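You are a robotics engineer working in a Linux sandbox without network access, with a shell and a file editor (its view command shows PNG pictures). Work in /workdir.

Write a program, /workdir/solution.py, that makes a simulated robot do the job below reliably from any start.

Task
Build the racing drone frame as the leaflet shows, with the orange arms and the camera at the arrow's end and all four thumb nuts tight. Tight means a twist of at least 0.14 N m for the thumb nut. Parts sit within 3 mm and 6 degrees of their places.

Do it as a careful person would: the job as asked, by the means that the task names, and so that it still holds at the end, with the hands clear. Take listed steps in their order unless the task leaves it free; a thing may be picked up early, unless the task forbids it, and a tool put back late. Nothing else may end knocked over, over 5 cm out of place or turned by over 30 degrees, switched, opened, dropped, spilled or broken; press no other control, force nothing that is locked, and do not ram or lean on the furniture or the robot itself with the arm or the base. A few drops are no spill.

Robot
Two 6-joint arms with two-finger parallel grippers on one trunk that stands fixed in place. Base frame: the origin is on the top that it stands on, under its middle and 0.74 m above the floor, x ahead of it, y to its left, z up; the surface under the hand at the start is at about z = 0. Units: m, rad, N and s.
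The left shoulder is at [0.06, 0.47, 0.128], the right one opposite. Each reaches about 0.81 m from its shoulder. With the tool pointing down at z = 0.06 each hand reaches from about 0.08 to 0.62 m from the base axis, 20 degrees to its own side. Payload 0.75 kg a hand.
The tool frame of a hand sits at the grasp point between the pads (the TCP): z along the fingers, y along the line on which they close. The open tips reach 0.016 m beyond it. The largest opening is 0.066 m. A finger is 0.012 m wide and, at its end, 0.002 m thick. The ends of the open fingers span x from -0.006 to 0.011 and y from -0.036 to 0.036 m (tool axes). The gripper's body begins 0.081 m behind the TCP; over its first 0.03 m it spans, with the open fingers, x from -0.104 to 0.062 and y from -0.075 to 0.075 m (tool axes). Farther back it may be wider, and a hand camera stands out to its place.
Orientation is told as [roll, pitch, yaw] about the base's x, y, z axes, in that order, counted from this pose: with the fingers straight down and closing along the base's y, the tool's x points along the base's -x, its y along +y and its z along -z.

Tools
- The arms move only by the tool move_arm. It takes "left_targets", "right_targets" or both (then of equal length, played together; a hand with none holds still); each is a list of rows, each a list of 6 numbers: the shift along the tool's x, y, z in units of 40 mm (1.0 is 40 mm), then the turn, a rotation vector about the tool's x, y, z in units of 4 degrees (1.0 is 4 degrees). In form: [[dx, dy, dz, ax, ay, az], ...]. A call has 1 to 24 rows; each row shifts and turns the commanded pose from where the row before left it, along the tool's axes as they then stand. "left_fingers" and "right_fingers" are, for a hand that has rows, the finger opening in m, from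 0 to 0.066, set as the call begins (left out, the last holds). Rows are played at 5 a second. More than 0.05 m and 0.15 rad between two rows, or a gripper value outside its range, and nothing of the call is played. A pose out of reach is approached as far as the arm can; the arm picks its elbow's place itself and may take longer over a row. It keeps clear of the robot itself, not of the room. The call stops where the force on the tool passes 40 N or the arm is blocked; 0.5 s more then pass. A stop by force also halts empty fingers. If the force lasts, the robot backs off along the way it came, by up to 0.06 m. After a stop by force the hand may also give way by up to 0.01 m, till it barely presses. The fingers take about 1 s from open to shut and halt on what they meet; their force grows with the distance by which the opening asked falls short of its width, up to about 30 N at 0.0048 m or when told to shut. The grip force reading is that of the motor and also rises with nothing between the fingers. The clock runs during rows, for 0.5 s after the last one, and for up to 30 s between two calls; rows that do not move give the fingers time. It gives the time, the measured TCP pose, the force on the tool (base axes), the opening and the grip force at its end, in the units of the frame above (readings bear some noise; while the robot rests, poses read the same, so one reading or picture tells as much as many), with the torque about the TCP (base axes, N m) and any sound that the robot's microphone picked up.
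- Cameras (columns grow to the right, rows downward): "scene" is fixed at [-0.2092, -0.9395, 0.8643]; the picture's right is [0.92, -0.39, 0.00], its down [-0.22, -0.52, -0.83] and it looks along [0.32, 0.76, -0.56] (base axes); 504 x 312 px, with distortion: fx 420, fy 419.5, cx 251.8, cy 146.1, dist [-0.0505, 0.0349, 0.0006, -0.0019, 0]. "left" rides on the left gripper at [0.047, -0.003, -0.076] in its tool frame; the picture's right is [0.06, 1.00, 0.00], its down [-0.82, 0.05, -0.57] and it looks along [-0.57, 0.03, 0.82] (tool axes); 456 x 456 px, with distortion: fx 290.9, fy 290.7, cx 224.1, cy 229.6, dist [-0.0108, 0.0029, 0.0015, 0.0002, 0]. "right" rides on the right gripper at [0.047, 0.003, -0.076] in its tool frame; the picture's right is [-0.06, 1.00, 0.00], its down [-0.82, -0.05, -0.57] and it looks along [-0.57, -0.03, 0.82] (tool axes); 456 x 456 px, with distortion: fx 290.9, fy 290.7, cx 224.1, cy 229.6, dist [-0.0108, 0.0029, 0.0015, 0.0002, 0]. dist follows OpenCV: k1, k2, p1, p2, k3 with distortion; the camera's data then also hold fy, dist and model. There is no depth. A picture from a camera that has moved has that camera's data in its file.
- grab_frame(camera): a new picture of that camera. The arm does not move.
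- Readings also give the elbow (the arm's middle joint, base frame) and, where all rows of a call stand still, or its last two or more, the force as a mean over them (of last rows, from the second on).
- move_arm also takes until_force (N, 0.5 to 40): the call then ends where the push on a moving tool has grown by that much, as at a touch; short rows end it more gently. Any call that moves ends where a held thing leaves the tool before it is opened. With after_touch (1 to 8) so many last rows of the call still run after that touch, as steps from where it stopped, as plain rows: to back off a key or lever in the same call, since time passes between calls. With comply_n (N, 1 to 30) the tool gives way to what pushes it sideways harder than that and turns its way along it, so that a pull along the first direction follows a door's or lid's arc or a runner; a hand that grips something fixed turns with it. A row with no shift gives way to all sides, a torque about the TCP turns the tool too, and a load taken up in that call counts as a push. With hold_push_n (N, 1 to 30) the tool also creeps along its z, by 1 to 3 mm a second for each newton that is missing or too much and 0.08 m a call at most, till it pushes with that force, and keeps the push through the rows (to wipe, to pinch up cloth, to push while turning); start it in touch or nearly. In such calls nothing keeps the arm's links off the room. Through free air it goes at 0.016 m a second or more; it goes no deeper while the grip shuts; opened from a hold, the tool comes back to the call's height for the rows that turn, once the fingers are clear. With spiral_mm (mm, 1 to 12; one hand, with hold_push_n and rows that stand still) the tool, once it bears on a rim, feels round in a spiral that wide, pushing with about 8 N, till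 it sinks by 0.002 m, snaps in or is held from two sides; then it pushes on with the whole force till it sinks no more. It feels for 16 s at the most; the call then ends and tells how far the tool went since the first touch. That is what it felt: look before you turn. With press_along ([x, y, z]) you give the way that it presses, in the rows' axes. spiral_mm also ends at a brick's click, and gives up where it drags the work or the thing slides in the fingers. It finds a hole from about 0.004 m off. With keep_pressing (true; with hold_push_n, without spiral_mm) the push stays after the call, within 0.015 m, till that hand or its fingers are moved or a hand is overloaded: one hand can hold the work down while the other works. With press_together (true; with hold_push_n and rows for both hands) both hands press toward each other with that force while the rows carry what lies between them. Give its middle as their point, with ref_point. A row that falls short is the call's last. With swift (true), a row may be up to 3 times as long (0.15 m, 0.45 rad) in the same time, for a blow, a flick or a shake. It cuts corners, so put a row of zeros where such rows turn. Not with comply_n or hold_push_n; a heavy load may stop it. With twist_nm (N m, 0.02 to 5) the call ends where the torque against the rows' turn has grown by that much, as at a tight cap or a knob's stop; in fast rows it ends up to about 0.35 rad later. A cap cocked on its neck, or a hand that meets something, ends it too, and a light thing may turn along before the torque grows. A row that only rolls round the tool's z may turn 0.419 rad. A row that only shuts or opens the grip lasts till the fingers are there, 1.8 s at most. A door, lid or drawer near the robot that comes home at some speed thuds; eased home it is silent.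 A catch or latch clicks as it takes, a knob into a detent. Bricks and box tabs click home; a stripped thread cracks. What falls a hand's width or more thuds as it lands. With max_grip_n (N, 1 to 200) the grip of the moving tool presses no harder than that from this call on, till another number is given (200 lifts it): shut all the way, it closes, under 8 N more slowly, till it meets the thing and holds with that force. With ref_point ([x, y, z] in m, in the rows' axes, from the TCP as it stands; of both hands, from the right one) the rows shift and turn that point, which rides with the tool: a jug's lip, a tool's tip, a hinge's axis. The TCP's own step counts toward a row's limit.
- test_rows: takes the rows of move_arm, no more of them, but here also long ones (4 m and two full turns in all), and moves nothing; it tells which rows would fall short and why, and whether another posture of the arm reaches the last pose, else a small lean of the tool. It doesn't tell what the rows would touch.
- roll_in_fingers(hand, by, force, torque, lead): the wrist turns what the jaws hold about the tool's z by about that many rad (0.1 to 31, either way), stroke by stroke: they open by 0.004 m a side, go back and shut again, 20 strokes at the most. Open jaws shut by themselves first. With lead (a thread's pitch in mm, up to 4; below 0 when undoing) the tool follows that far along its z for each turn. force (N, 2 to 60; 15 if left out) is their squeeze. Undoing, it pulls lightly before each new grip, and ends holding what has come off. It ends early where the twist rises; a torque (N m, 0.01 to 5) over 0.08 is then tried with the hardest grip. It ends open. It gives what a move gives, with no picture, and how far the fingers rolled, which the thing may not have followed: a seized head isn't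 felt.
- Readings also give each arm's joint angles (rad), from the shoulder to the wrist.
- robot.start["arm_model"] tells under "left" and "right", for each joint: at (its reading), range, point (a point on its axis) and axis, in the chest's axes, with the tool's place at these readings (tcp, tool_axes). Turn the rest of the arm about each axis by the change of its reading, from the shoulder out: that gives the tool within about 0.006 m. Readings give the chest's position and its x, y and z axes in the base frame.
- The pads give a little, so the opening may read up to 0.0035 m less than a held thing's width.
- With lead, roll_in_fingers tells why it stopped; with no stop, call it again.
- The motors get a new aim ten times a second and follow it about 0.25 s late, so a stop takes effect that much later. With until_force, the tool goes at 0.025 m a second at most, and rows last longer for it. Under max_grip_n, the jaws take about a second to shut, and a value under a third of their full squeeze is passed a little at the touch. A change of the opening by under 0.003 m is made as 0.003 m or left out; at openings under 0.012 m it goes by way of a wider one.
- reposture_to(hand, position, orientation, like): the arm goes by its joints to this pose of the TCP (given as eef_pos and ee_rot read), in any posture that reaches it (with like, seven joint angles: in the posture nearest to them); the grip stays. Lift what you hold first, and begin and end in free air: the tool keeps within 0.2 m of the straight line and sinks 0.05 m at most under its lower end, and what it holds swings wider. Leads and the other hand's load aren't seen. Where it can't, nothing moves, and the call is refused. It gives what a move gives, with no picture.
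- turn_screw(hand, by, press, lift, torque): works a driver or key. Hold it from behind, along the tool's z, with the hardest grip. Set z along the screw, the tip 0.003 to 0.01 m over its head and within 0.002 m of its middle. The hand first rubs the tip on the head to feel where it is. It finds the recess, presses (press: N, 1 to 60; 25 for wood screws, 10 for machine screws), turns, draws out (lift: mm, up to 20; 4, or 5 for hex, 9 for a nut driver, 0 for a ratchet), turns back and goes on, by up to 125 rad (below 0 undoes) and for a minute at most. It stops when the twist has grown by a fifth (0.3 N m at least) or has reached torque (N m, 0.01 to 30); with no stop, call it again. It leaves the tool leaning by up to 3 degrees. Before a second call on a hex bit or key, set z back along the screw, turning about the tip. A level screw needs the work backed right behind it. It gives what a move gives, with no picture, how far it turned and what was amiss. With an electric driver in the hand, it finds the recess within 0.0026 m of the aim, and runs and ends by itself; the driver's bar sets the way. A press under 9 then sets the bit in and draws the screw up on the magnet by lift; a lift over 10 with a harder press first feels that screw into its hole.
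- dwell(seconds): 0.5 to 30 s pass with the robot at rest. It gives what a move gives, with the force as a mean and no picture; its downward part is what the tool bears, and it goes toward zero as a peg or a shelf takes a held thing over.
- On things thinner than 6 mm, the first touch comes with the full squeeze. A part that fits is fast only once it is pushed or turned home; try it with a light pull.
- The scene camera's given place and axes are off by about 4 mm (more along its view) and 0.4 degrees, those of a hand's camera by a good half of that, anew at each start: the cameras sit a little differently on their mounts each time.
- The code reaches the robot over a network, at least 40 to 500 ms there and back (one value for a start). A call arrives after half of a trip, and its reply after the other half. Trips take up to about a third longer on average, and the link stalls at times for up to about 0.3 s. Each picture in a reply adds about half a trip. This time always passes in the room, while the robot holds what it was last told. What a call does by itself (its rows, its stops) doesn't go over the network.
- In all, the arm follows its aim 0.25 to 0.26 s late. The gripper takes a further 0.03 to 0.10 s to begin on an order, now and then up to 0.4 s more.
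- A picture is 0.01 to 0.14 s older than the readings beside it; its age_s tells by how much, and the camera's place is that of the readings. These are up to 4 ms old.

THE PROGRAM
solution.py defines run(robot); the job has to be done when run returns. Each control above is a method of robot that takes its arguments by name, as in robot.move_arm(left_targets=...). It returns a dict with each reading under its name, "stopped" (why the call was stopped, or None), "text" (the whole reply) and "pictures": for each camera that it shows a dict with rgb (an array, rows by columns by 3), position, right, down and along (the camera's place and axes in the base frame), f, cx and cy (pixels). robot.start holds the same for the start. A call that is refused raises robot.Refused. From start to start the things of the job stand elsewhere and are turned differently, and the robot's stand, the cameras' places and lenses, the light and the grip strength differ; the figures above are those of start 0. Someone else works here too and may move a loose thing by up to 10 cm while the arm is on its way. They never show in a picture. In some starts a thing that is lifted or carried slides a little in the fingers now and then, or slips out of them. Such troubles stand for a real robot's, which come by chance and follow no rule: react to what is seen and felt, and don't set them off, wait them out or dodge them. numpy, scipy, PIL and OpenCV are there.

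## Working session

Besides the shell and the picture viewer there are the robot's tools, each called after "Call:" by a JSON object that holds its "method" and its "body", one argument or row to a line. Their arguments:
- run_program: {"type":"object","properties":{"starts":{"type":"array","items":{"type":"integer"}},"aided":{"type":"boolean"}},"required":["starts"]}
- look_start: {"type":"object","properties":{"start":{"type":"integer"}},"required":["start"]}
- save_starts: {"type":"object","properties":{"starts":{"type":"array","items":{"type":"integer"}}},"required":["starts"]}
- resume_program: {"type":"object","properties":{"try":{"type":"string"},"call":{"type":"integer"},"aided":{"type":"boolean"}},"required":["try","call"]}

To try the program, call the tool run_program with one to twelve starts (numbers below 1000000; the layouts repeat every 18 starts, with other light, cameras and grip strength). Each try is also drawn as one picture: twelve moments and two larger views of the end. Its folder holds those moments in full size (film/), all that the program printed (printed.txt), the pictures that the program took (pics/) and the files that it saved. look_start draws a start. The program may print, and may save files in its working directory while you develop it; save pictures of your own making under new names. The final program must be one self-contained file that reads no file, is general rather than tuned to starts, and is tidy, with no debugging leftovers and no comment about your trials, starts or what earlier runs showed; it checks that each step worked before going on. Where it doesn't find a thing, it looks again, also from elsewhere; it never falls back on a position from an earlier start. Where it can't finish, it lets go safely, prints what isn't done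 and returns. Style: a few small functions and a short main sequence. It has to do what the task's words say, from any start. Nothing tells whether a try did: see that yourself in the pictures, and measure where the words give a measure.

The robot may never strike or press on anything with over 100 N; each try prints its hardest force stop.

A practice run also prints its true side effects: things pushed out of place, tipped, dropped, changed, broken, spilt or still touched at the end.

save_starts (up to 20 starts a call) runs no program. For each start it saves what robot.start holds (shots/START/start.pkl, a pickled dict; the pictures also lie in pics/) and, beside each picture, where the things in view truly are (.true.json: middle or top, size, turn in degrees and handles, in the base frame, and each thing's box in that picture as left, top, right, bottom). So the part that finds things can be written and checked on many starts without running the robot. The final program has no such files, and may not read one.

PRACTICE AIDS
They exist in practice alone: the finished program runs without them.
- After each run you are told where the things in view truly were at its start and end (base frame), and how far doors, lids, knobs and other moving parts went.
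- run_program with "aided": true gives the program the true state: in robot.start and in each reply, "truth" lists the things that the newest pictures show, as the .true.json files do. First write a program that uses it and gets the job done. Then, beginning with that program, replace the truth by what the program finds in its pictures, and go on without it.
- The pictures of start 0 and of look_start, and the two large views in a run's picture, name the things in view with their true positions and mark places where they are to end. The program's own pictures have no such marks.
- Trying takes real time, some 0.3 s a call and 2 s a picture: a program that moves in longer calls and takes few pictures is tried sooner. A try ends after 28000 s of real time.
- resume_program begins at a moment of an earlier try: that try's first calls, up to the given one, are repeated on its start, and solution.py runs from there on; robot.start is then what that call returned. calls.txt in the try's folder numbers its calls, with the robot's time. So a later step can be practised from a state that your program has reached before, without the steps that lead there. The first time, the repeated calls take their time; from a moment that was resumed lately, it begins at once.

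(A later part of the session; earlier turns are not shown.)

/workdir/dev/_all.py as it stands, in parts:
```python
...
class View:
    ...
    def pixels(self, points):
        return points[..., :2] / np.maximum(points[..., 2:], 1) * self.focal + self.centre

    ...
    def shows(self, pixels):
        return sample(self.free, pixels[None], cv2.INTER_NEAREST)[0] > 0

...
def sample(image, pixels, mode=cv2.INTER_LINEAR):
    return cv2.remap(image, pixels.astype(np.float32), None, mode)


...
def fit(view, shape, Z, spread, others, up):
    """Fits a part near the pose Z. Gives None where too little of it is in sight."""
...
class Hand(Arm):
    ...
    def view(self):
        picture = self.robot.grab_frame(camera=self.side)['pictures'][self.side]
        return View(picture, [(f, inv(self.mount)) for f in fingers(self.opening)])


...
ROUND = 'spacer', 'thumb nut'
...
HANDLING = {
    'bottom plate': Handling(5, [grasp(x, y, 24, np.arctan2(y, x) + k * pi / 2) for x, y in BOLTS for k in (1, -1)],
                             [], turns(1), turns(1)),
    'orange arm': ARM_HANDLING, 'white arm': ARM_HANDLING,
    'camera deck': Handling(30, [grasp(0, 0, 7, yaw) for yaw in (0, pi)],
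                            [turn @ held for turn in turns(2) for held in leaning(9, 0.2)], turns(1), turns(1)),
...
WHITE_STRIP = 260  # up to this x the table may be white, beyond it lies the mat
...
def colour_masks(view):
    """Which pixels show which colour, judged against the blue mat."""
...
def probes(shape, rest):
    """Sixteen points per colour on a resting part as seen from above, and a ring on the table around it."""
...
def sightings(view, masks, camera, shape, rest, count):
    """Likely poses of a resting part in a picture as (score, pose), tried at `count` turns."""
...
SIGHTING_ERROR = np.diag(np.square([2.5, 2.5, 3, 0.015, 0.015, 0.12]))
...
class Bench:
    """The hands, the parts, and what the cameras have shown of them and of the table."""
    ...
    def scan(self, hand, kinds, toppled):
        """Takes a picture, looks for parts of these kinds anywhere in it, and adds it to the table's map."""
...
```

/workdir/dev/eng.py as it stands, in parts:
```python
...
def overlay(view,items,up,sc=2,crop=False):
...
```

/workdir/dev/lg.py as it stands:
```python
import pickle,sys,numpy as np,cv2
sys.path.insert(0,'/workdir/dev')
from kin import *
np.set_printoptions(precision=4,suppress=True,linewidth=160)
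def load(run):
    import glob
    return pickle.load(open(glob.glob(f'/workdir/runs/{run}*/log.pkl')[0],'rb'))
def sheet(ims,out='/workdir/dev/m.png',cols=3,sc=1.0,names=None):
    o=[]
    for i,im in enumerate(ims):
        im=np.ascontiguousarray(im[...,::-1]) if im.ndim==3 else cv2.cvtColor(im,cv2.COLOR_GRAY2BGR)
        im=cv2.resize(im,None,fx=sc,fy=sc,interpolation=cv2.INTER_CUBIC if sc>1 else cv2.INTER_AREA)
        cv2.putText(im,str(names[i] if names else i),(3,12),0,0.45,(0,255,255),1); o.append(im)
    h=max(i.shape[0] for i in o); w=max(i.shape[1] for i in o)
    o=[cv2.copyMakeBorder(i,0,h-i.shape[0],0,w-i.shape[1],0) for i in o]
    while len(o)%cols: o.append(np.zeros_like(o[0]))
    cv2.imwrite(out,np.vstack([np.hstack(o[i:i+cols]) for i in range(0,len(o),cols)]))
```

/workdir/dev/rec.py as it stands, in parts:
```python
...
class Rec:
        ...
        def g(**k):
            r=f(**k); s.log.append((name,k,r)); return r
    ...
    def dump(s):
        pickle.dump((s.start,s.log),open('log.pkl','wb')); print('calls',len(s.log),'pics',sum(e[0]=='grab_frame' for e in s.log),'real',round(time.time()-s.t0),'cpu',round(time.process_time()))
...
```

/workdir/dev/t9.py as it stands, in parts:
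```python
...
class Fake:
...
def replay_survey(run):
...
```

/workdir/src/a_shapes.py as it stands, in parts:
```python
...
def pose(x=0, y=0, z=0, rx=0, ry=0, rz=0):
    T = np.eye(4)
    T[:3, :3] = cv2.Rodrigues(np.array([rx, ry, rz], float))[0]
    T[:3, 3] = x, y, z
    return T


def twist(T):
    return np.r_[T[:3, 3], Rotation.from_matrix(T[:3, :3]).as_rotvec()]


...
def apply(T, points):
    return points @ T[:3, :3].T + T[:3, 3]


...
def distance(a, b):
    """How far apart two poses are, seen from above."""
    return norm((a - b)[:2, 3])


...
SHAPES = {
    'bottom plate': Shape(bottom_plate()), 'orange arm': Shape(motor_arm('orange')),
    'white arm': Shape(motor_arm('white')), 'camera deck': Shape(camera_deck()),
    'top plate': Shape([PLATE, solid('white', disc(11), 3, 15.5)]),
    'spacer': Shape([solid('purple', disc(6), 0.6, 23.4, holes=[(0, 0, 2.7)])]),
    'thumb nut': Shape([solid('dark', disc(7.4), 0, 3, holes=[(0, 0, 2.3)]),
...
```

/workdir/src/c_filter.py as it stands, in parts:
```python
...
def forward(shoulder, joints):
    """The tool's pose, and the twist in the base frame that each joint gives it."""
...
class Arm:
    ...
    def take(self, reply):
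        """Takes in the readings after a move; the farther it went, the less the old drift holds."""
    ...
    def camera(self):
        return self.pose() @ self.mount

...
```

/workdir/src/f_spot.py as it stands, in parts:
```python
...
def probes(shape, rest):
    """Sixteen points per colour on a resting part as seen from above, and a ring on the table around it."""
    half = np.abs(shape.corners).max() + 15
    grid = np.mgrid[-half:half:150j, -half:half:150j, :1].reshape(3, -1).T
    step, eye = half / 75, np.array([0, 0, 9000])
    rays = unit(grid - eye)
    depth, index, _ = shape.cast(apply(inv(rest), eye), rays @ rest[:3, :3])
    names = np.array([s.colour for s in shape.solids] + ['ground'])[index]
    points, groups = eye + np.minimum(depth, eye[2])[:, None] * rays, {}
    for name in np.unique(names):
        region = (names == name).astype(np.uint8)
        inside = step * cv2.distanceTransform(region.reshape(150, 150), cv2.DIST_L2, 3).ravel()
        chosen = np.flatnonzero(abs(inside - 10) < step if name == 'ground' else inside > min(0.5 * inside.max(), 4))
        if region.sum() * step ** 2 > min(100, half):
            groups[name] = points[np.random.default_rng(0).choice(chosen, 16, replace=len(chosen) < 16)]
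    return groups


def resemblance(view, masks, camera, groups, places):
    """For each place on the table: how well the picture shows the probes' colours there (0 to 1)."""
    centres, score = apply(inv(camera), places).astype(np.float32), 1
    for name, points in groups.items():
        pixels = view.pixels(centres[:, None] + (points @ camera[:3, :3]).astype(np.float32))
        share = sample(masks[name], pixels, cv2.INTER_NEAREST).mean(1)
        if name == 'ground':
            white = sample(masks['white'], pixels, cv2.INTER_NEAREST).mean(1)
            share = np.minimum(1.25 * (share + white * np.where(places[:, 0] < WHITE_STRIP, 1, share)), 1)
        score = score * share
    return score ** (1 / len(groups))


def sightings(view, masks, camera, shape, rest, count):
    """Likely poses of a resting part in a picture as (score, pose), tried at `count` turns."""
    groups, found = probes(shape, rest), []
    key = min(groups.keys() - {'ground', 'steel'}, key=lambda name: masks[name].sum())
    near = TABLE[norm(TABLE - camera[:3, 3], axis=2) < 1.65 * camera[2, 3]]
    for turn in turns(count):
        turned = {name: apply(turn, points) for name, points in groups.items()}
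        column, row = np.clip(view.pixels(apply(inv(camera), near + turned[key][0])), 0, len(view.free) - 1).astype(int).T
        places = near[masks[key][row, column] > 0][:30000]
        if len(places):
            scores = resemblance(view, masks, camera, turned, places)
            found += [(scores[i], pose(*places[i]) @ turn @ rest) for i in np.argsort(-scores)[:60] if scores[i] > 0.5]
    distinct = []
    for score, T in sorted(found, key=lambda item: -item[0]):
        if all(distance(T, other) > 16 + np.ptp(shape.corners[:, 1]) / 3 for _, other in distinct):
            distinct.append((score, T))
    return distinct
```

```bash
    """Runs a step. After a setback it frees the hands, finds the parts again and starts the step over."""
    for setbacks in range(7):
        try:
            if setbacks:
                free_hands(bench)
            find_lost(bench)
            return step(bench, *arguments)
        except Setback as setback:
            print(f'Trying again: {setback}.')
    raise Trouble('too many setbacks')


def park(bench, parts):
    """Carries one of these parts to a handy place, or else a neighbour that may be in the fingers' way."""
    neighbours = [other for other in bench.loose() if any(0 < distance(other.pose(), part.pose()) < 130 for part in parts)]
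    for part in parts + neighbours:
        handling = HANDLING[part.kind]
        plan = best_plan(bench, part, handling.grasps + handling.other_grasps, parking_places(bench, part))[1]
        if plan:
            return carry(bench, plan)
    raise Trouble(f'a {parts[0].kind} lies where no hand can take it')


def clear_site(bench, margin):
    taken = footprint(FINISHED, bench.site, margin)
    for _ in bench.parts:
        in_the_way = [part for part in bench.loose() if (taken & footprint(part.shape, part.pose())).any()]
        if in_the_way:
            park(bench, in_the_way)


def place_plate(bench):
    """Clears a site that both hands reach well, and moves the bottom plate there."""
    bench.site = choose_site(bench)
    clear_site(bench, 18)
    if not np.allclose(bench.site, bench.frame.pose(), atol=0.1):
        plan = best_plan(bench, bench.frame, HANDLING['bottom plate'].grasps, [(0, bench.site)])[1]
        if not plan:
            raise Trouble('the bottom plate lies where no hand can take it')
        carry(bench, plan)


def sits_on(bench, part, seat):
    """Whether the part is seen on that seat. A nut counts once it rests on the bolt."""
    errors = [twist(inv(bench.frame.pose() @ seat) @ part.pose() @ alias) for alias in HANDLING[part.kind].aliases]
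    limits = np.array([2, 2, 1.6, 0.07, 0.07, 0.2 if part.kind in ROUND else 0.06])
    limits[2] += NUT_RISE * (part.kind == 'thumb nut')
    return any((abs(error) < limits).all() for error in errors)


def plan_mount(bench, kind, seat):
    """Chooses the handiest part of a kind. If none can go straight to the seat, one is shifted first."""
    for _ in range(5):
        goals = seat_choices(kind, bench.frame.pose() @ seat)
        plan = cheapest(best_plan(bench, part, HANDLING[kind].grasps, goals) for part in bench.loose(kind))[1]
        if plan:
            return plan
        park(bench, bench.loose(kind))
    raise Trouble(f'no hand can bring a {kind} to its seat')


def fit_part(bench, kind, seat):
    """Puts a part of this kind on its seat. A nut also gets its first turn."""
    if not any(sits_on(bench, part, seat) for part in bench.loose(kind)):
        bench.site = bench.frame.pose()
        clear_site(bench, 6)
        plan = plan_mount(bench, kind, seat)
        choice = inv(bench.frame.pose()) @ plan.goal
        pick(bench, plan)
        mount(bench, plan._replace(goal=bench.frame.pose() @ choice))
    part = next((part for part in bench.loose(kind) if sits_on(bench, part, seat)), None)
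    if not part:
        raise Setback(f'the {kind} is not down on its seat')
    if kind == 'thumb nut':
        hand = min(bench.hands, key=lambda hand: distance(hand.pose(), part.pose()))
        travel(bench, hand, pose(z=35) @ around_nut(bench, hand, part, -STROKE / 2))
        spin_nut(bench, hand, part)
        draw_back(hand, HANDLING[kind].width + CLEARANCE)
        bench.nuts.append(part)
    else:
        bench.parts.remove(part)
        bench.frame.shape = Shape(bench.frame.shape.solids + placed(part.shape.solids, seat), trusted=76)


def run(robot):
    bench = Bench(robot)
    to_do = [('place the bottom plate', place_plate), *((f'fit a {kind}', fit_part, kind, seat) for kind, seat in STEPS),
             *(('tighten a thumb nut', lambda bench, k: tighten(bench, bench.nuts[k]), k) for k in range(4))]
    try:
        survey(bench)
        while to_do:
            attempt(bench, *to_do[0][1:])
            to_do.pop(0)
        rest(bench, *bench.hands)
        print('The frame is built and its four thumb nuts are tight.')
    except (Trouble, Setback, robot.Refused) as trouble:
        print(f'Giving up: {trouble}. Not done: {", ".join(step[0] for step in to_do)}.')
        with suppress(Trouble, Setback, robot.Refused):
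            free_hands(bench)
            rest(bench, *bench.hands)
E
sed -i 's/^from collections import namedtuple/from collections import namedtuple\nfrom contextlib import suppress/' src/a_shapes.py
cat > dev/t9.py <<'E'
from eng import *
class Fake:
    def __init__(s,st,L): s.start=st; s.L=L; s.i=0
def replay_survey(run):
    st,L=load(run); r=Fake(st,L); b=Bench(r); H={h.side:h for h in b.hands}; T={}
    for name,k,rep in L:
        for t in rep.get('truth',[]): T.setdefault((t['name'],tuple(t['centre'])),t)
    T=[t for t in truth_list(list(T.values())) if t[0]!='leaflet']
    for name,k,rep in L:
        if name=='move_arm': H['left' if 'left_targets' in k else 'right'].take(rep)
        else:
            r.grab_frame=lambda camera: rep
            b.scan(H[k['camera']],HANDLING,False)
    return b,T
def map_image(b):
    h=b.heights(); im=np.zeros((*MAP_SIZE,3),np.uint8); im[b.mat]=(60,90,160); im[h>0]=np.c_[np.clip(80+h[h>0],0,255),np.clip(60+h[h>0]/2,0,255),0*h[h>0]]
    for p in b.known(): im[footprint(p.shape,p.pose())]=(0,255,0)
    return im[::-1]
if __name__=='__main__':
  ims=[]
  for run in sys.argv[1:]:
    t0=time.time(); b,T=replay_survey(run); out=[]
    for k,Y in T:
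        p=min([p for p in b.parts if p.kind==k],key=lambda p:distance(p.pose(),Y))
        out.append('%s %.0f/%.2f'%(k[:3],distance(p.pose(),Y),p.quality))
    print(run,'%.0fs'%(time.time()-t0),' '.join(out)); ims.append(map_image(b))
  sheet(ims,cols=5,out='/workdir/dev/m_%s.png'%sys.argv[1][-1])
E
cd dev; (python t9.py 009_start10{0,1,2,3,4} & python t9.py 009_start10{5,6,7,8}; wait)
```

```text
009_start105 108s bot 9/0.97 ora 9/0.80 ora 8/0.88 whi 7/0.94 whi 6/0.83 cam 9/0.95 top 9/0.99 spa 8/0.98 spa 8/1.00 spa 6/0.99 spa 9/1.00 thu 9/1.00 thu 9/1.00 thu 9/0.98 thu 9/1.00
009_start106 97s bot 5/0.99 ora 4/0.88 ora 6/0.95 whi 7/0.97 whi 7/0.84 cam 5/0.94 top 212/0.00 spa 3/0.93 spa 4/1.00 spa 5/0.96 spa 1/0.97 thu 1/1.00 thu 4/1.00 thu 3/0.93 thu 3/1.00
009_start107 108s bot 5/0.92 ora 6/0.93 ora 6/0.95 whi 6/0.97 whi 4/0.78 cam 5/0.97 top 277/0.00 spa 5/0.91 spa 4/1.00 spa 4/0.97 spa 5/1.00 thu 5/1.00 thu 5/1.00 thu 4/1.00 thu 4/1.00
009_start108 114s bot 5/0.87 ora 4/0.92 ora 5/0.96 whi 6/0.93 whi 5/0.99 cam 5/0.98 top 4/0.98 spa 4/0.95 spa 2/0.96 spa 2/0.93 spa 2/1.00 thu 2/0.98 thu 41/0.73 thu 2/0.73 thu 4/1.00
009_start100 102s bot 1/0.98 ora 4/0.81 ora 4/0.94 whi 4/0.93 whi 2/0.71 cam 1/0.96 top 2/0.97 spa 2/1.00 spa 2/1.00 spa 3/0.88 spa 2/0.98 thu 4/1.00 thu 3/1.00 thu 3/1.00 thu 2/1.00
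009_start101 105s bot 7/0.97 ora 5/0.90 ora 4/0.89 whi 4/0.78 whi 4/0.85 cam 8/0.97 top 225/0.00 spa 7/1.00 spa 9/1.00 spa 7/1.00 spa 7/0.98 thu 7/0.49 thu 9/0.98 thu 9/1.00 thu 9/1.00
009_start102 114s bot 0/0.95 ora 135/0.85 ora 3/0.85 whi 4/0.84 whi 3/0.89 cam 2/0.98 top 1/0.98 spa 2/1.00 spa 2/0.96 spa 5/0.84 spa 222/0.96 thu 4/1.00 thu 3/1.00 thu 2/1.00 thu 3/1.00
009_start103 110s bot 2/0.90 ora 4/0.71 ora 7/0.90 whi 6/0.96 whi 3/0.94 cam 2/0.96 top 3/1.00 spa 3/0.94 spa 2/1.00 spa 3/0.95 thu 2/1.00 thu 3/1.00 thu 2/1.00 thu 1/0.96 spa 5/1.00
009_start104 46s bot 4/0.92 ora 4/0.84 ora 4/0.95 whi 5/0.97 whi 4/0.98 cam 3/0.95 top 4/0.97 spa 4/0.98 spa 4/1.00 spa 4/0.63 spa 4/0.95 thu 4/1.00 thu 3/1.00 thu 3/1.00 thu 3/1.00
```

View /workdir/dev/m_0.png

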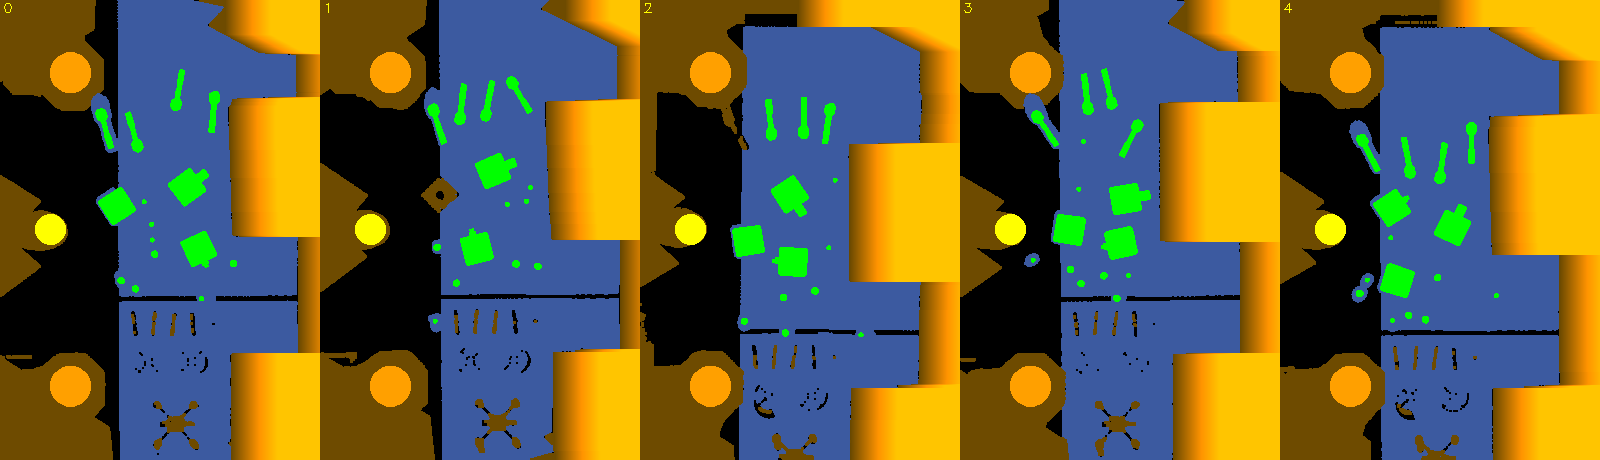

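```bash
cd /workdir/dev; cat > t10.py <<'E'
from t9 import *
import t9,eng
run,kind=sys.argv[1],sys.argv[2]
st,L=load(run); r=Fake(st,L); b=Bench(r); H={h.side:h for h in b.hands}; ims=[]
for name,k,rep in L:
    if name=='move_arm': H['left' if 'left_targets' in k else 'right'].take(rep)
    else:
        r.grab_frame=lambda camera: rep; h=H[k['camera']]
        b.scan(h,[kind] if len(sys.argv)>3 else HANDLING,False)
        v=h.view(); C=h.camera(); m=colour_masks(v); items=[]
        for sc,X in sightings(v,m,C,SHAPES[kind],HANDLING[kind].rests[0],1 if kind in ROUND else 48):
            f=fit(v,SHAPES[kind],inv(C)@X,SIGHTING_ERROR,[],C[2,:3])
            if f: print(len(ims),'%.2f/%.2f'%(sc,f.match),twist(X)[[0,1,5]],twist(inv(X)@C@f.pose)); items.append((SHAPES[kind],f.pose))
        ims.append(overlay(v,items,C[2,:3],sc=1))
sheet(ims,cols=5,sc=0.8)
E
export OMP_NUM_THREADS=1 OPENBLAS_NUM_THREADS=1; time python t10.py 009_start106 'top plate'
```

```text
0 0.73/0.13 [567.    192.     -2.487] [ 5.422  1.698  2.107 -0.007 -0.006 -0.011]
0 0.62/0.17 [597.    159.      2.356] [ 1.638 -1.329  1.081  0.018  0.025 -0.09 ]
0 0.60/0.08 [354.    564.      0.785] [ 2.854  3.121 -1.268 -0.01   0.009  0.09 ]
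0 0.59/0.08 [408.    564.      0.785] [ 3.188  1.135 -0.189 -0.01   0.003 -0.118]
0 0.56/0.08 [309.    567.      0.785] [ 0.634  1.396  0.782 -0.006  0.014  0.087]
1 0.73/0.21 [540.     78.     -2.618] [-4.026  5.463  1.423 -0.039  0.007  0.016]
1 0.68/0.43 [555. 180.   0.] [ 3.553 -1.227  3.835  0.002 -0.008 -0.037]
1 0.66/0.13 [528.   126.     2.88] [-1.836 -3.857 -1.044  0.002 -0.033 -0.079]
1 0.64/0.19 [546.     33.     -2.618] [-3.728  0.586 -2.903  0.012 -0.002  0.106]
1 0.59/0.09 [198.    189.      0.916] [-6.456  3.493  0.116 -0.004 -0.003 -0.207]
1 0.56/0.32 [444.   255.     2.88] [10.626 -3.767  3.044  0.002  0.009  0.205]
1 0.55/0.15 [381.   276.     2.88] [ 1.68   5.992  9.926  0.018  0.001 -0.3  ]
1 0.54/0.14 [528.    -96.     -3.011] [ 5.291  2.138 -1.844 -0.017  0.003  0.127]
1 0.53/0.60 [390.    -54.     -0.262] [-2.931 15.274 -5.723  0.007 -0.027 -0.408]
2 0.73/0.16 [543.    132.     -2.356] [-2.272 -0.724  1.739  0.024  0.007  0.141]
2 0.70/0.17 [681.    192.      2.094] [ 2.39  -5.28  -0.207  0.014 -0.008 -0.071]
2 0.67/0.20 [543.     75.     -2.618] [-4.552  1.026 -1.406 -0.011  0.013 -0.052]
2 0.62/0.17 [444.    243.     -1.047] [-2.614 -2.627 -1.033  0.026 -0.002 -0.378]
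2 0.60/0.28 [726.    222.      2.749] [-0.297  5.329 -0.257 -0.016  0.007  0.208]
2 0.57/0.18 [387.    264.     -0.393] [ 3.461 -5.137  5.51   0.024 -0.016 -0.208]
2 0.55/0.17 [642.    219.     -2.356] [ 1.667  1.719  4.562  0.003 -0.001  0.259]
2 0.54/0.10 [372.    219.     -0.785] [-2.678 -3.624  5.527 -0.004 -0.001 -0.019]
2 0.53/0.17 [435.    192.      0.785] [ 6.626 -3.237 -8.906  0.004  0.012  0.022]
2 0.51/0.11 [294.    213.     -0.916] [ 2.584 -1.1   -3.357 -0.    -0.002 -0.123]
3 0.96/0.30 [195.    -15.      1.178] [-3.105 -3.25  -6.989 -0.016  0.028  0.014]
3 0.74/0.10 [174.    30.     2.88] [-1.659 -3.151 -3.766 -0.026 -0.013  0.214]
3 0.72/0.06 [138.      0.     -3.011] [2.036 3.528 5.225 0.005 0.006 0.177]
3 0.70/0.10 [-18. 387.   0.] [-1.837 -0.446  0.752 -0.006 -0.002 -0.079]
3 0.69/0.08 [ 54. -18.   0.] [ 0.174  3.549 -1.212  0.003  0.003 -0.102]
3 0.69/0.17 [144.    -48.     -2.225] [-2.91   8.582 -8.998  0.004  0.005 -0.15 ]
3 0.69/0.04 [ 15.   354.    -1.44] [ 0.136 -4.747  3.118  0.003  0.002  0.022]
3 0.69/0.05 [114.    354.     -0.654] [ 0.763  2.168  0.151 -0.001  0.002 -0.135]
3 0.68/0.16 [147.    159.     -2.487] [-0.66  -9.035 -1.571  0.024 -0.006 -0.221]
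3 0.66/0.08 [ 60.    345.     -1.309] [ 1.282 -0.605  3.246 -0.013  0.002 -0.191]
3 0.64/0.10 [147.    384.     -0.393] [ 0.766 -0.903  1.998  0.009 -0.    -0.281]
3 0.63/0.15 [162.    114.     -0.654] [ 4.272  1.59   3.926 -0.001  0.015 -0.193]
4 0.74/0.09 [165.    474.      2.356] [-0.62  -3.918  1.831  0.006 -0.002 -0.221]
4 0.73/0.09 [165.    528.      0.785] [-5.993  2.491  1.646  0.009 -0.006 -0.137]
4 0.69/0.10 [201.    564.     -1.963] [ 0.319  0.498 -0.818  0.    -0.009 -0.151]
4 0.69/0.12 [174.    423.      0.131] [-6.591  1.029  1.292  0.004  0.002 -0.269]
4 0.66/0.10 [252.    564.     -1.963] [-1.259 -1.024 -0.517  0.008 -0.017 -0.311]
4 0.66/0.07 [  6.    357.     -1.702] [-3.994 -0.73   2.92  -0.011  0.012 -0.057]
4 0.62/0.07 [150.    384.     -0.524] [-5.533 -0.887  4.537  0.004 -0.002 -0.11 ]
4 0.62/0.13 [357.    561.     -1.963] [ 0.072  0.474  0.061 -0.001  0.001 -0.16 ]
4 0.62/0.11 [423.    561.     -1.963] [ 1.666 -4.17  -1.57   0.004  0.003  0.191]
4 0.61/0.12 [303.    564.     -1.963] [-1.406  0.6   -0.906  0.001 -0.023 -0.306]
4 0.59/0.17 [465.    537.     -1.309] [ 2.609 -2.019 -5.601  0.002 -0.009 -0.271]
4 0.57/0.11 [141.   195.    -2.88] [ 7.369  3.391 -3.756 -0.01  -0.013 -0.145]
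5 0.74/0.11 [ 567.    -201.      -1.963] [-0.97  -1.168  0.224  0.002  0.001 -0.074]
5 0.70/0.17 [ 615.    -186.      -0.785] [-10.676  -6.958  -4.356  -0.002   0.017  -0.122]
5 0.59/0.14 [ 576.   -150.     -1.44] [-3.246  1.944  5.21  -0.011 -0.009 -0.07 ]
5 0.53/0.20 [ 729.   -495.      2.88] [-0.542  0.305  2.444 -0.01   0.004  0.2  ]
6 0.68/0.17 [540.   -60.     2.88] [-0.208 -1.328 -1.962  0.011  0.006 -0.144]
6 0.59/0.21 [576.    -24.      1.571] [-2.355 -5.646 -1.24   0.017  0.016 -0.046]
6 0.58/0.16 [543.    108.     -1.571] [-1.119  2.826 -0.833  0.014  0.009 -0.221]
6 0.52/0.79 [405.    -36.     -0.785] [-9.345  6.082 -2.16   0.007  0.     0.143]
6 0.51/0.22 [579.    -81.     -1.702] [-0.28  -2.515 -0.136 -0.     0.005  0.046]
6 0.50/0.11 [ 429.    -174.      -3.011] [-4.064  1.595 -1.035  0.011 -0.005 -0.005]
7 0.66/0.18 [576.    -96.     -1.963] [-0.466 -1.424 -0.298  0.007  0.    -0.164]
7 0.55/0.15 [531.    -78.     -2.094] [3.259 2.287 1.393 0.036 0.035 0.014]
7 0.52/0.10 [ 429.    -186.      -2.618] [-4.52   1.273  2.801  0.    -0.011 -0.027]
8 1.00/0.97 [204. -21.   0.] [ 3.647  2.238 -2.067  0.004 -0.012  0.532]
8 0.76/0.09 [180.     21.     -1.833] [-0.745 -3.638  0.106 -0.015  0.022 -0.17 ]
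8 0.76/0.09 [168.    -48.     -0.262] [-1.453 -2.679 -0.176 -0.006  0.005 -0.177]
8 0.72/0.05 [147.    -9.    -2.88] [ 2.685  2.511  1.739  0.001 -0.002  0.207]
8 0.69/0.04 [27.    60.     1.571] [-2.635 -0.025 -2.078 -0.006 -0.004 -0.076]
8 0.69/0.08 [  90.    -339.       1.833] [-1.083  0.793  1.758  0.002  0.005 -0.365]
8 0.68/0.08 [ -12.    -375.       3.142] [-1.015  1.18   0.979 -0.003  0.001  0.12 ]
8 0.66/0.11 [ 138.    -363.       1.178] [ 0.426  3.071  2.506 -0.006 -0.009 -0.1  ]
8 0.66/0.05 [ -63.    -390.       1.963] [ 3.021  3.766  0.928 -0.009 -0.002 -0.104]
9 0.74/0.13 [ 171.    -471.       2.356] [ 1.151 -2.679 -5.23   0.005 -0.008 -0.108]
9 0.69/0.08 [ 171.    -396.       1.047] [ 4.039 -2.351 -7.412  0.006 -0.024  0.134]
9 0.68/0.30 [ 288.    -594.      -0.393] [-4.369  0.409 -1.877 -0.026  0.012 -0.088]
9 0.66/0.09 [ 168. -534.    0.] [-1.957  3.311 -2.958 -0.004 -0.001 -0.029]
9 0.65/0.42 [ 285.    -546.       2.487] [ 1.441 -6.825  7.367  0.009  0.018 -0.266]
9 0.64/0.48 [ 417.    -546.       2.225] [ 0.313 -1.37   0.471  0.002  0.017 -0.144]
9 0.63/0.24 [ 459.    -561.       0.785] [-3.973  3.897  0.388 -0.012  0.006  0.22 ]
9 0.62/0.16 [ 402.    -588.      -1.702] [ 1.555 -0.304 -0.402 -0.003  0.009  0.02 ]
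real	0m38.853s
user	0m39.603s
sys	0m1.721s
```

View /workdir/dev/m.png

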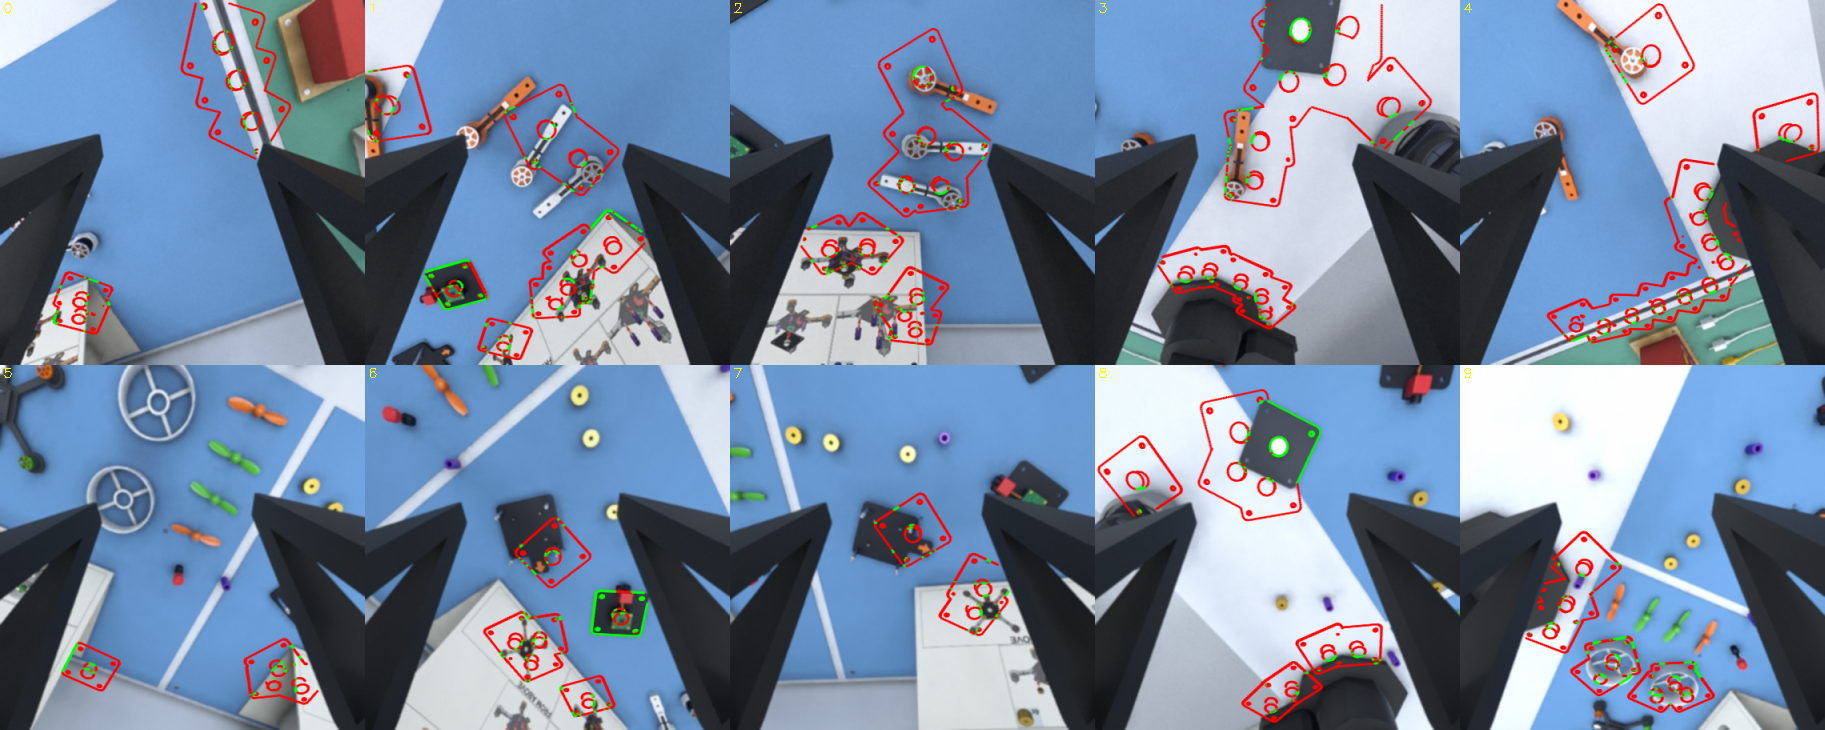

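```bash
cd /workdir && python - <<'E'
def sub(f,a,b):
    s=open(f).read(); assert a in s,(f,a); open(f,'w').write(s.replace(a,b))
f='src/f_spot.py'
sub(f,'Sixteen points per colour on a resting part as seen from above, and a ring on the table around it.','Points along the rim of each colour of a resting part as seen from above, and on the table around it.')
sub(f,'''        chosen = np.flatnonzero(abs(inside - 10) < step if name == 'ground' else inside > min(0.5 * inside.max(), 4))
        if region.sum() * step ** 2 > min(100, half):
            groups[name] = points[np.random.default_rng(0).choice(chosen, 16, replace=len(chosen) < 16)]
''','''        if region.sum() * step ** 2 > min(100, half):
            rim = points[abs(inside - (8 if name == 'ground' else min(0.6 * inside.max(), 5))) < step]
            rim = rim[np.argsort(np.arctan2(*(rim - rim.mean(0))[:, :2].T))]
            groups[name] = rim[np.linspace(0, len(rim), 24, endpoint=False).astype(int)]
''')
sub(f,'''            share = np.minimum(1.25 * (share + white * np.where(places[:, 0] < WHITE_STRIP, 1, share)), 1)
        score = score * share
''','''            share = np.sqrt(np.minimum(share + white * np.where(places[:, 0] < WHITE_STRIP, 1, share), 1))
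        score = score * share * (share > 0.4)
''')
sub(f,"if scores[i] > 0.5]","if scores[i] > 0.6]")
E
cd dev; export OMP_NUM_THREADS=1 OPENBLAS_NUM_THREADS=1; (python t9.py 009_start10{0,1,2,3,4} & python t9.py 009_start10{5,6,7,8}; wait)
```

```text
009_start105 35s bot 6/0.97 ora 6/0.78 ora 5/0.83 whi 4/0.70 whi 3/0.81 cam 7/0.93 top 8/0.99 spa 7/0.90 spa 6/0.99 spa 5/0.96 spa 8/0.98 thu 7/1.00 thu 9/1.00 thu 8/0.96 thu 8/1.00
009_start106 39s bot 4/0.99 ora 6/0.79 ora 8/0.87 whi 9/0.82 whi 8/0.74 cam 5/0.92 top 5/0.98 spa 1/0.90 spa 4/0.96 spa 4/0.88 spa 2/0.94 thu 3/1.00 thu 2/1.00 thu 3/0.92 thu 2/1.00
009_start107 42s bot 5/0.91 ora 6/0.83 ora 6/0.88 whi 5/0.84 whi 4/0.65 cam 5/0.96 top 6/0.90 spa 6/0.89 spa 5/0.94 spa 6/0.91 spa 6/0.96 thu 6/1.00 thu 6/1.00 thu 6/1.00 thu 5/1.00
009_start108 43s bot 5/0.85 ora 4/0.87 ora 5/0.87 whi 6/0.86 whi 6/0.86 cam 5/0.95 top 4/1.00 spa 4/0.94 spa 2/0.96 spa 2/0.91 spa 2/0.96 thu 2/1.00 thu 41/0.68 thu 2/0.68 thu 3/1.00
009_start100 36s bot 1/0.95 ora 2/0.66 ora 2/0.80 whi 2/0.83 whi 1/0.68 cam 2/0.93 top 2/0.95 spa 2/0.96 spa 2/0.96 spa 4/0.84 spa 2/0.97 thu 4/0.98 thu 3/1.00 thu 3/1.00 thu 3/0.96
009_start101 43s bot 6/0.97 ora 3/0.86 ora 2/0.84 whi 3/0.64 whi 5/0.74 cam 8/0.97 top 6/0.93 spa 7/0.97 spa 10/1.00 spa 8/0.93 spa 8/0.92 thu 6/0.50 thu 9/0.98 thu 10/1.00 thu 10/1.00
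009_start102 45s bot 1/0.90 ora 3/0.61 ora 3/0.78 whi 3/0.79 whi 2/0.86 cam 1/0.97 top 1/0.98 spa 1/0.94 spa 2/0.93 spa 4/0.90 spa 224/0.93 thu 3/0.98 thu 2/1.00 thu 1/0.91 thu 2/1.00
009_start103 43s bot 2/0.86 ora 4/0.61 ora 8/0.82 whi 220/0.79 whi 4/0.79 cam 2/0.93 top 2/1.00 spa 3/0.97 spa 1/0.96 spa 3/0.92 thu 2/1.00 thu 3/1.00 thu 1/1.00 thu 1/0.93 spa 5/0.94
009_start104 43s bot 4/0.82 ora 5/0.74 ora 6/0.83 whi 6/0.76 whi 6/0.95 cam 4/0.93 top 4/0.91 spa 3/0.96 spa 4/0.97 spa 4/0.62 spa 5/0.93 thu 5/1.00 thu 3/1.00 thu 3/1.00 thu 3/1.00
```

```bash
cd /workdir/dev; cat > t11.py <<'E'
from t9 import *
# per truth part: crop in each view + best sighting
def study(run,sel):
    b,T=replay_survey(run); ims=[]; names=[]
    for k,Y in T:
        p=min([p for p in b.parts if p.kind==k],key=lambda p:distance(p.pose(),Y))
        if distance(p.pose(),Y)<15 and p.quality>0.7: continue
        if distance(p.pose(),Y)<15: Y=p.pose()
        for i,(h,j,v,_) in enumerate(b.shots):
            C=forward(h.shoulder,j+h.offset)[0]@h.mount; u=v.pixels(apply(inv(C),Y@np.array([30*k.endswith('arm'),0,0,1.]))[None,:3] if 0 else apply(inv(C)@Y,np.array([[30.*k.endswith('arm'),0,5]])))
            if not v.shows(u)[0]: continue
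            m=colour_masks(v); g=probes(SHAPES[k],HANDLING[k].rests[0]); s=[(sc,X) for sc,X in sightings(v,m,C,SHAPES[k],HANDLING[k].rests[0],1 if k in ROUND else 48) if distance(X,Y)<20]
            X=s[0][1] if s else Y; Xr=X@inv(HANDLING[k].rests[0])
            sh={n:round(float(sample(m[n],v.pixels(apply(inv(C)@Xr,pts))[None],cv2.INTER_NEAREST).mean()),2) for n,pts in g.items()}
            f=fit(v,SHAPES[k],inv(C)@X,SIGHTING_ERROR,[],C[2,:3])
            print(run[-3:],len(ims),k,Y[:2,3].round(),'view',i,'score %.2f'%(s[0][0] if s else 0),'match %.2f'%(f.match if f else -1),{str(a)[:3]:c for a,c in sh.items()})
            r=90 if k.endswith('arm') else 30; im=cv2.getRectSubPix(np.clip(v.rgb,0,255).astype(np.uint8),(2*r,2*r),tuple(map(float,u[0]))); ims.append(cv2.resize(im,(180,180),interpolation=cv2.INTER_CUBIC))
    return ims
ims=study(sys.argv[1],0)
pickle.dump(ims,open(f'/tmp/s{sys.argv[1]}.pkl','wb'))
E
export OMP_NUM_THREADS=1 OPENBLAS_NUM_THREADS=1; (for r in 101 102 103; do python t11.py 009_start$r; done > /tmp/a.txt & for r in 104 108 100; do python t11.py 009_start$r; done > /tmp/b.txt; wait); cat /tmp/a.txt /tmp/b.txt; python - <<'E'
from lg import *
ims=[];names=[]
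for r in (101,102,103,104,108,100):
    a=pickle.load(open(f'/tmp/s009_start{r}.pkl','rb')); ims+=a; names+=[f'{r}.{i}' for i in range(len(a))]
sheet(ims,cols=9,names=names)
E
```

```text
101 0 white arm [358. 420.] view 0 score 0.00 match 0.97 {'dar': 0.42, 'gro': 0.62, 'ste': 0.0, 'whi': 0.92}
101 1 white arm [358. 420.] view 1 score 0.00 match 0.95 {'dar': 0.38, 'gro': 0.62, 'ste': 1.0, 'whi': 0.12}
101 2 white arm [358. 420.] view 2 score 0.00 match 0.88 {'dar': 0.42, 'gro': 0.83, 'ste': 1.0, 'whi': 0.62}
101 3 white arm [358. 420.] view 4 score 0.82 match 0.79 {'dar': 0.58, 'gro': 0.75, 'ste': 0.83, 'whi': 0.96}
101 4 thumb nut [199. -54.] view 3 score 1.00 match 1.00 {'bra': 1.0, 'gro': 0.33}
101 5 thumb nut [199. -54.] view 8 score 0.00 match 0.32 {'bra': 0.0, 'gro': 0.38}
102 0 orange arm [155. 259.] view 3 score 0.81 match 0.72 {'dar': 0.46, 'gro': 0.29, 'ora': 1.0, 'ste': 1.0}
102 1 orange arm [155. 259.] view 4 score 0.00 match 0.97 {'dar': 0.25, 'gro': 0.29, 'ora': 0.92, 'ste': 0.0}
102 2 spacer [ 212. -143.] view 6 score 0.87 match 1.00 {'gro': 0.67, 'pur': 0.92}
102 3 spacer [ 212. -143.] view 8 score 0.90 match 0.53 {'gro': 0.88, 'pur': 0.88}
102 4 spacer [ 212. -143.] view 9 score 0.96 match 0.63 {'gro': 1.0, 'pur': 0.92}
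103 0 orange arm [124. 275.] view 3 score 0.84 match 0.76 {'dar': 0.54, 'gro': 0.04, 'ora': 1.0, 'ste': 1.0}
103 1 orange arm [124. 275.] view 4 score 0.00 match 0.97 {'dar': 0.08, 'gro': 0.04, 'ora': 0.92, 'ste': 0.0}
103 2 white arm [292. 458.] view 0 score 0.63 match 0.96 {'dar': 0.42, 'gro': 0.67, 'ste': 0.46, 'whi': 0.92}
103 3 white arm [292. 458.] view 2 score 0.00 match 0.68 {'dar': 0.33, 'gro': 0.5, 'ste': 0.71, 'whi': 0.04}
103 4 white arm [292. 458.] view 4 score 0.85 match 0.67 {'dar': 0.58, 'gro': 0.71, 'ste': 1.0, 'whi': 0.96}
104 0 spacer [182. -26.] view 3 score 1.00 match 0.64 {'gro': 1.0, 'pur': 1.0}
104 1 spacer [182. -26.] view 8 score 1.00 match 0.54 {'gro': 1.0, 'pur': 1.0}
108 0 thumb nut [ 329. -207.] view 6 score 0.00 match 0.87 {'bra': 0.0, 'gro': 1.0}
108 1 thumb nut [ 329. -207.] view 7 score 0.00 match 0.87 {'bra': 0.0, 'gro': 1.0}
108 2 thumb nut [ 328. -248.] view 6 score 0.00 match 0.87 {'bra': 0.0, 'gro': 1.0}
108 3 thumb nut [ 328. -248.] view 7 score 0.00 match 0.90 {'bra': 0.0, 'gro': 1.0}
108 4 thumb nut [ 328. -248.] view 9 score 0.70 match 0.98 {'bra': 0.62, 'gro': 0.58}
100 0 orange arm [175. 271.] view 3 score 0.00 match 0.91 {'dar': 0.29, 'gro': 0.0, 'ora': 1.0, 'ste': 0.83}
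100 1 orange arm [175. 271.] view 4 score 0.81 match 0.81 {'dar': 0.58, 'gro': 0.0, 'ora': 0.75, 'ste': 1.0}
100 2 white arm [486. 319.] view 0 score 0.86 match 0.79 {'dar': 0.67, 'gro': 0.67, 'ste': 0.88, 'whi': 1.0}
100 3 white arm [486. 319.] view 1 score 0.83 match 0.76 {'dar': 0.62, 'gro': 0.67, 'ste': 0.96, 'whi': 0.92}
```

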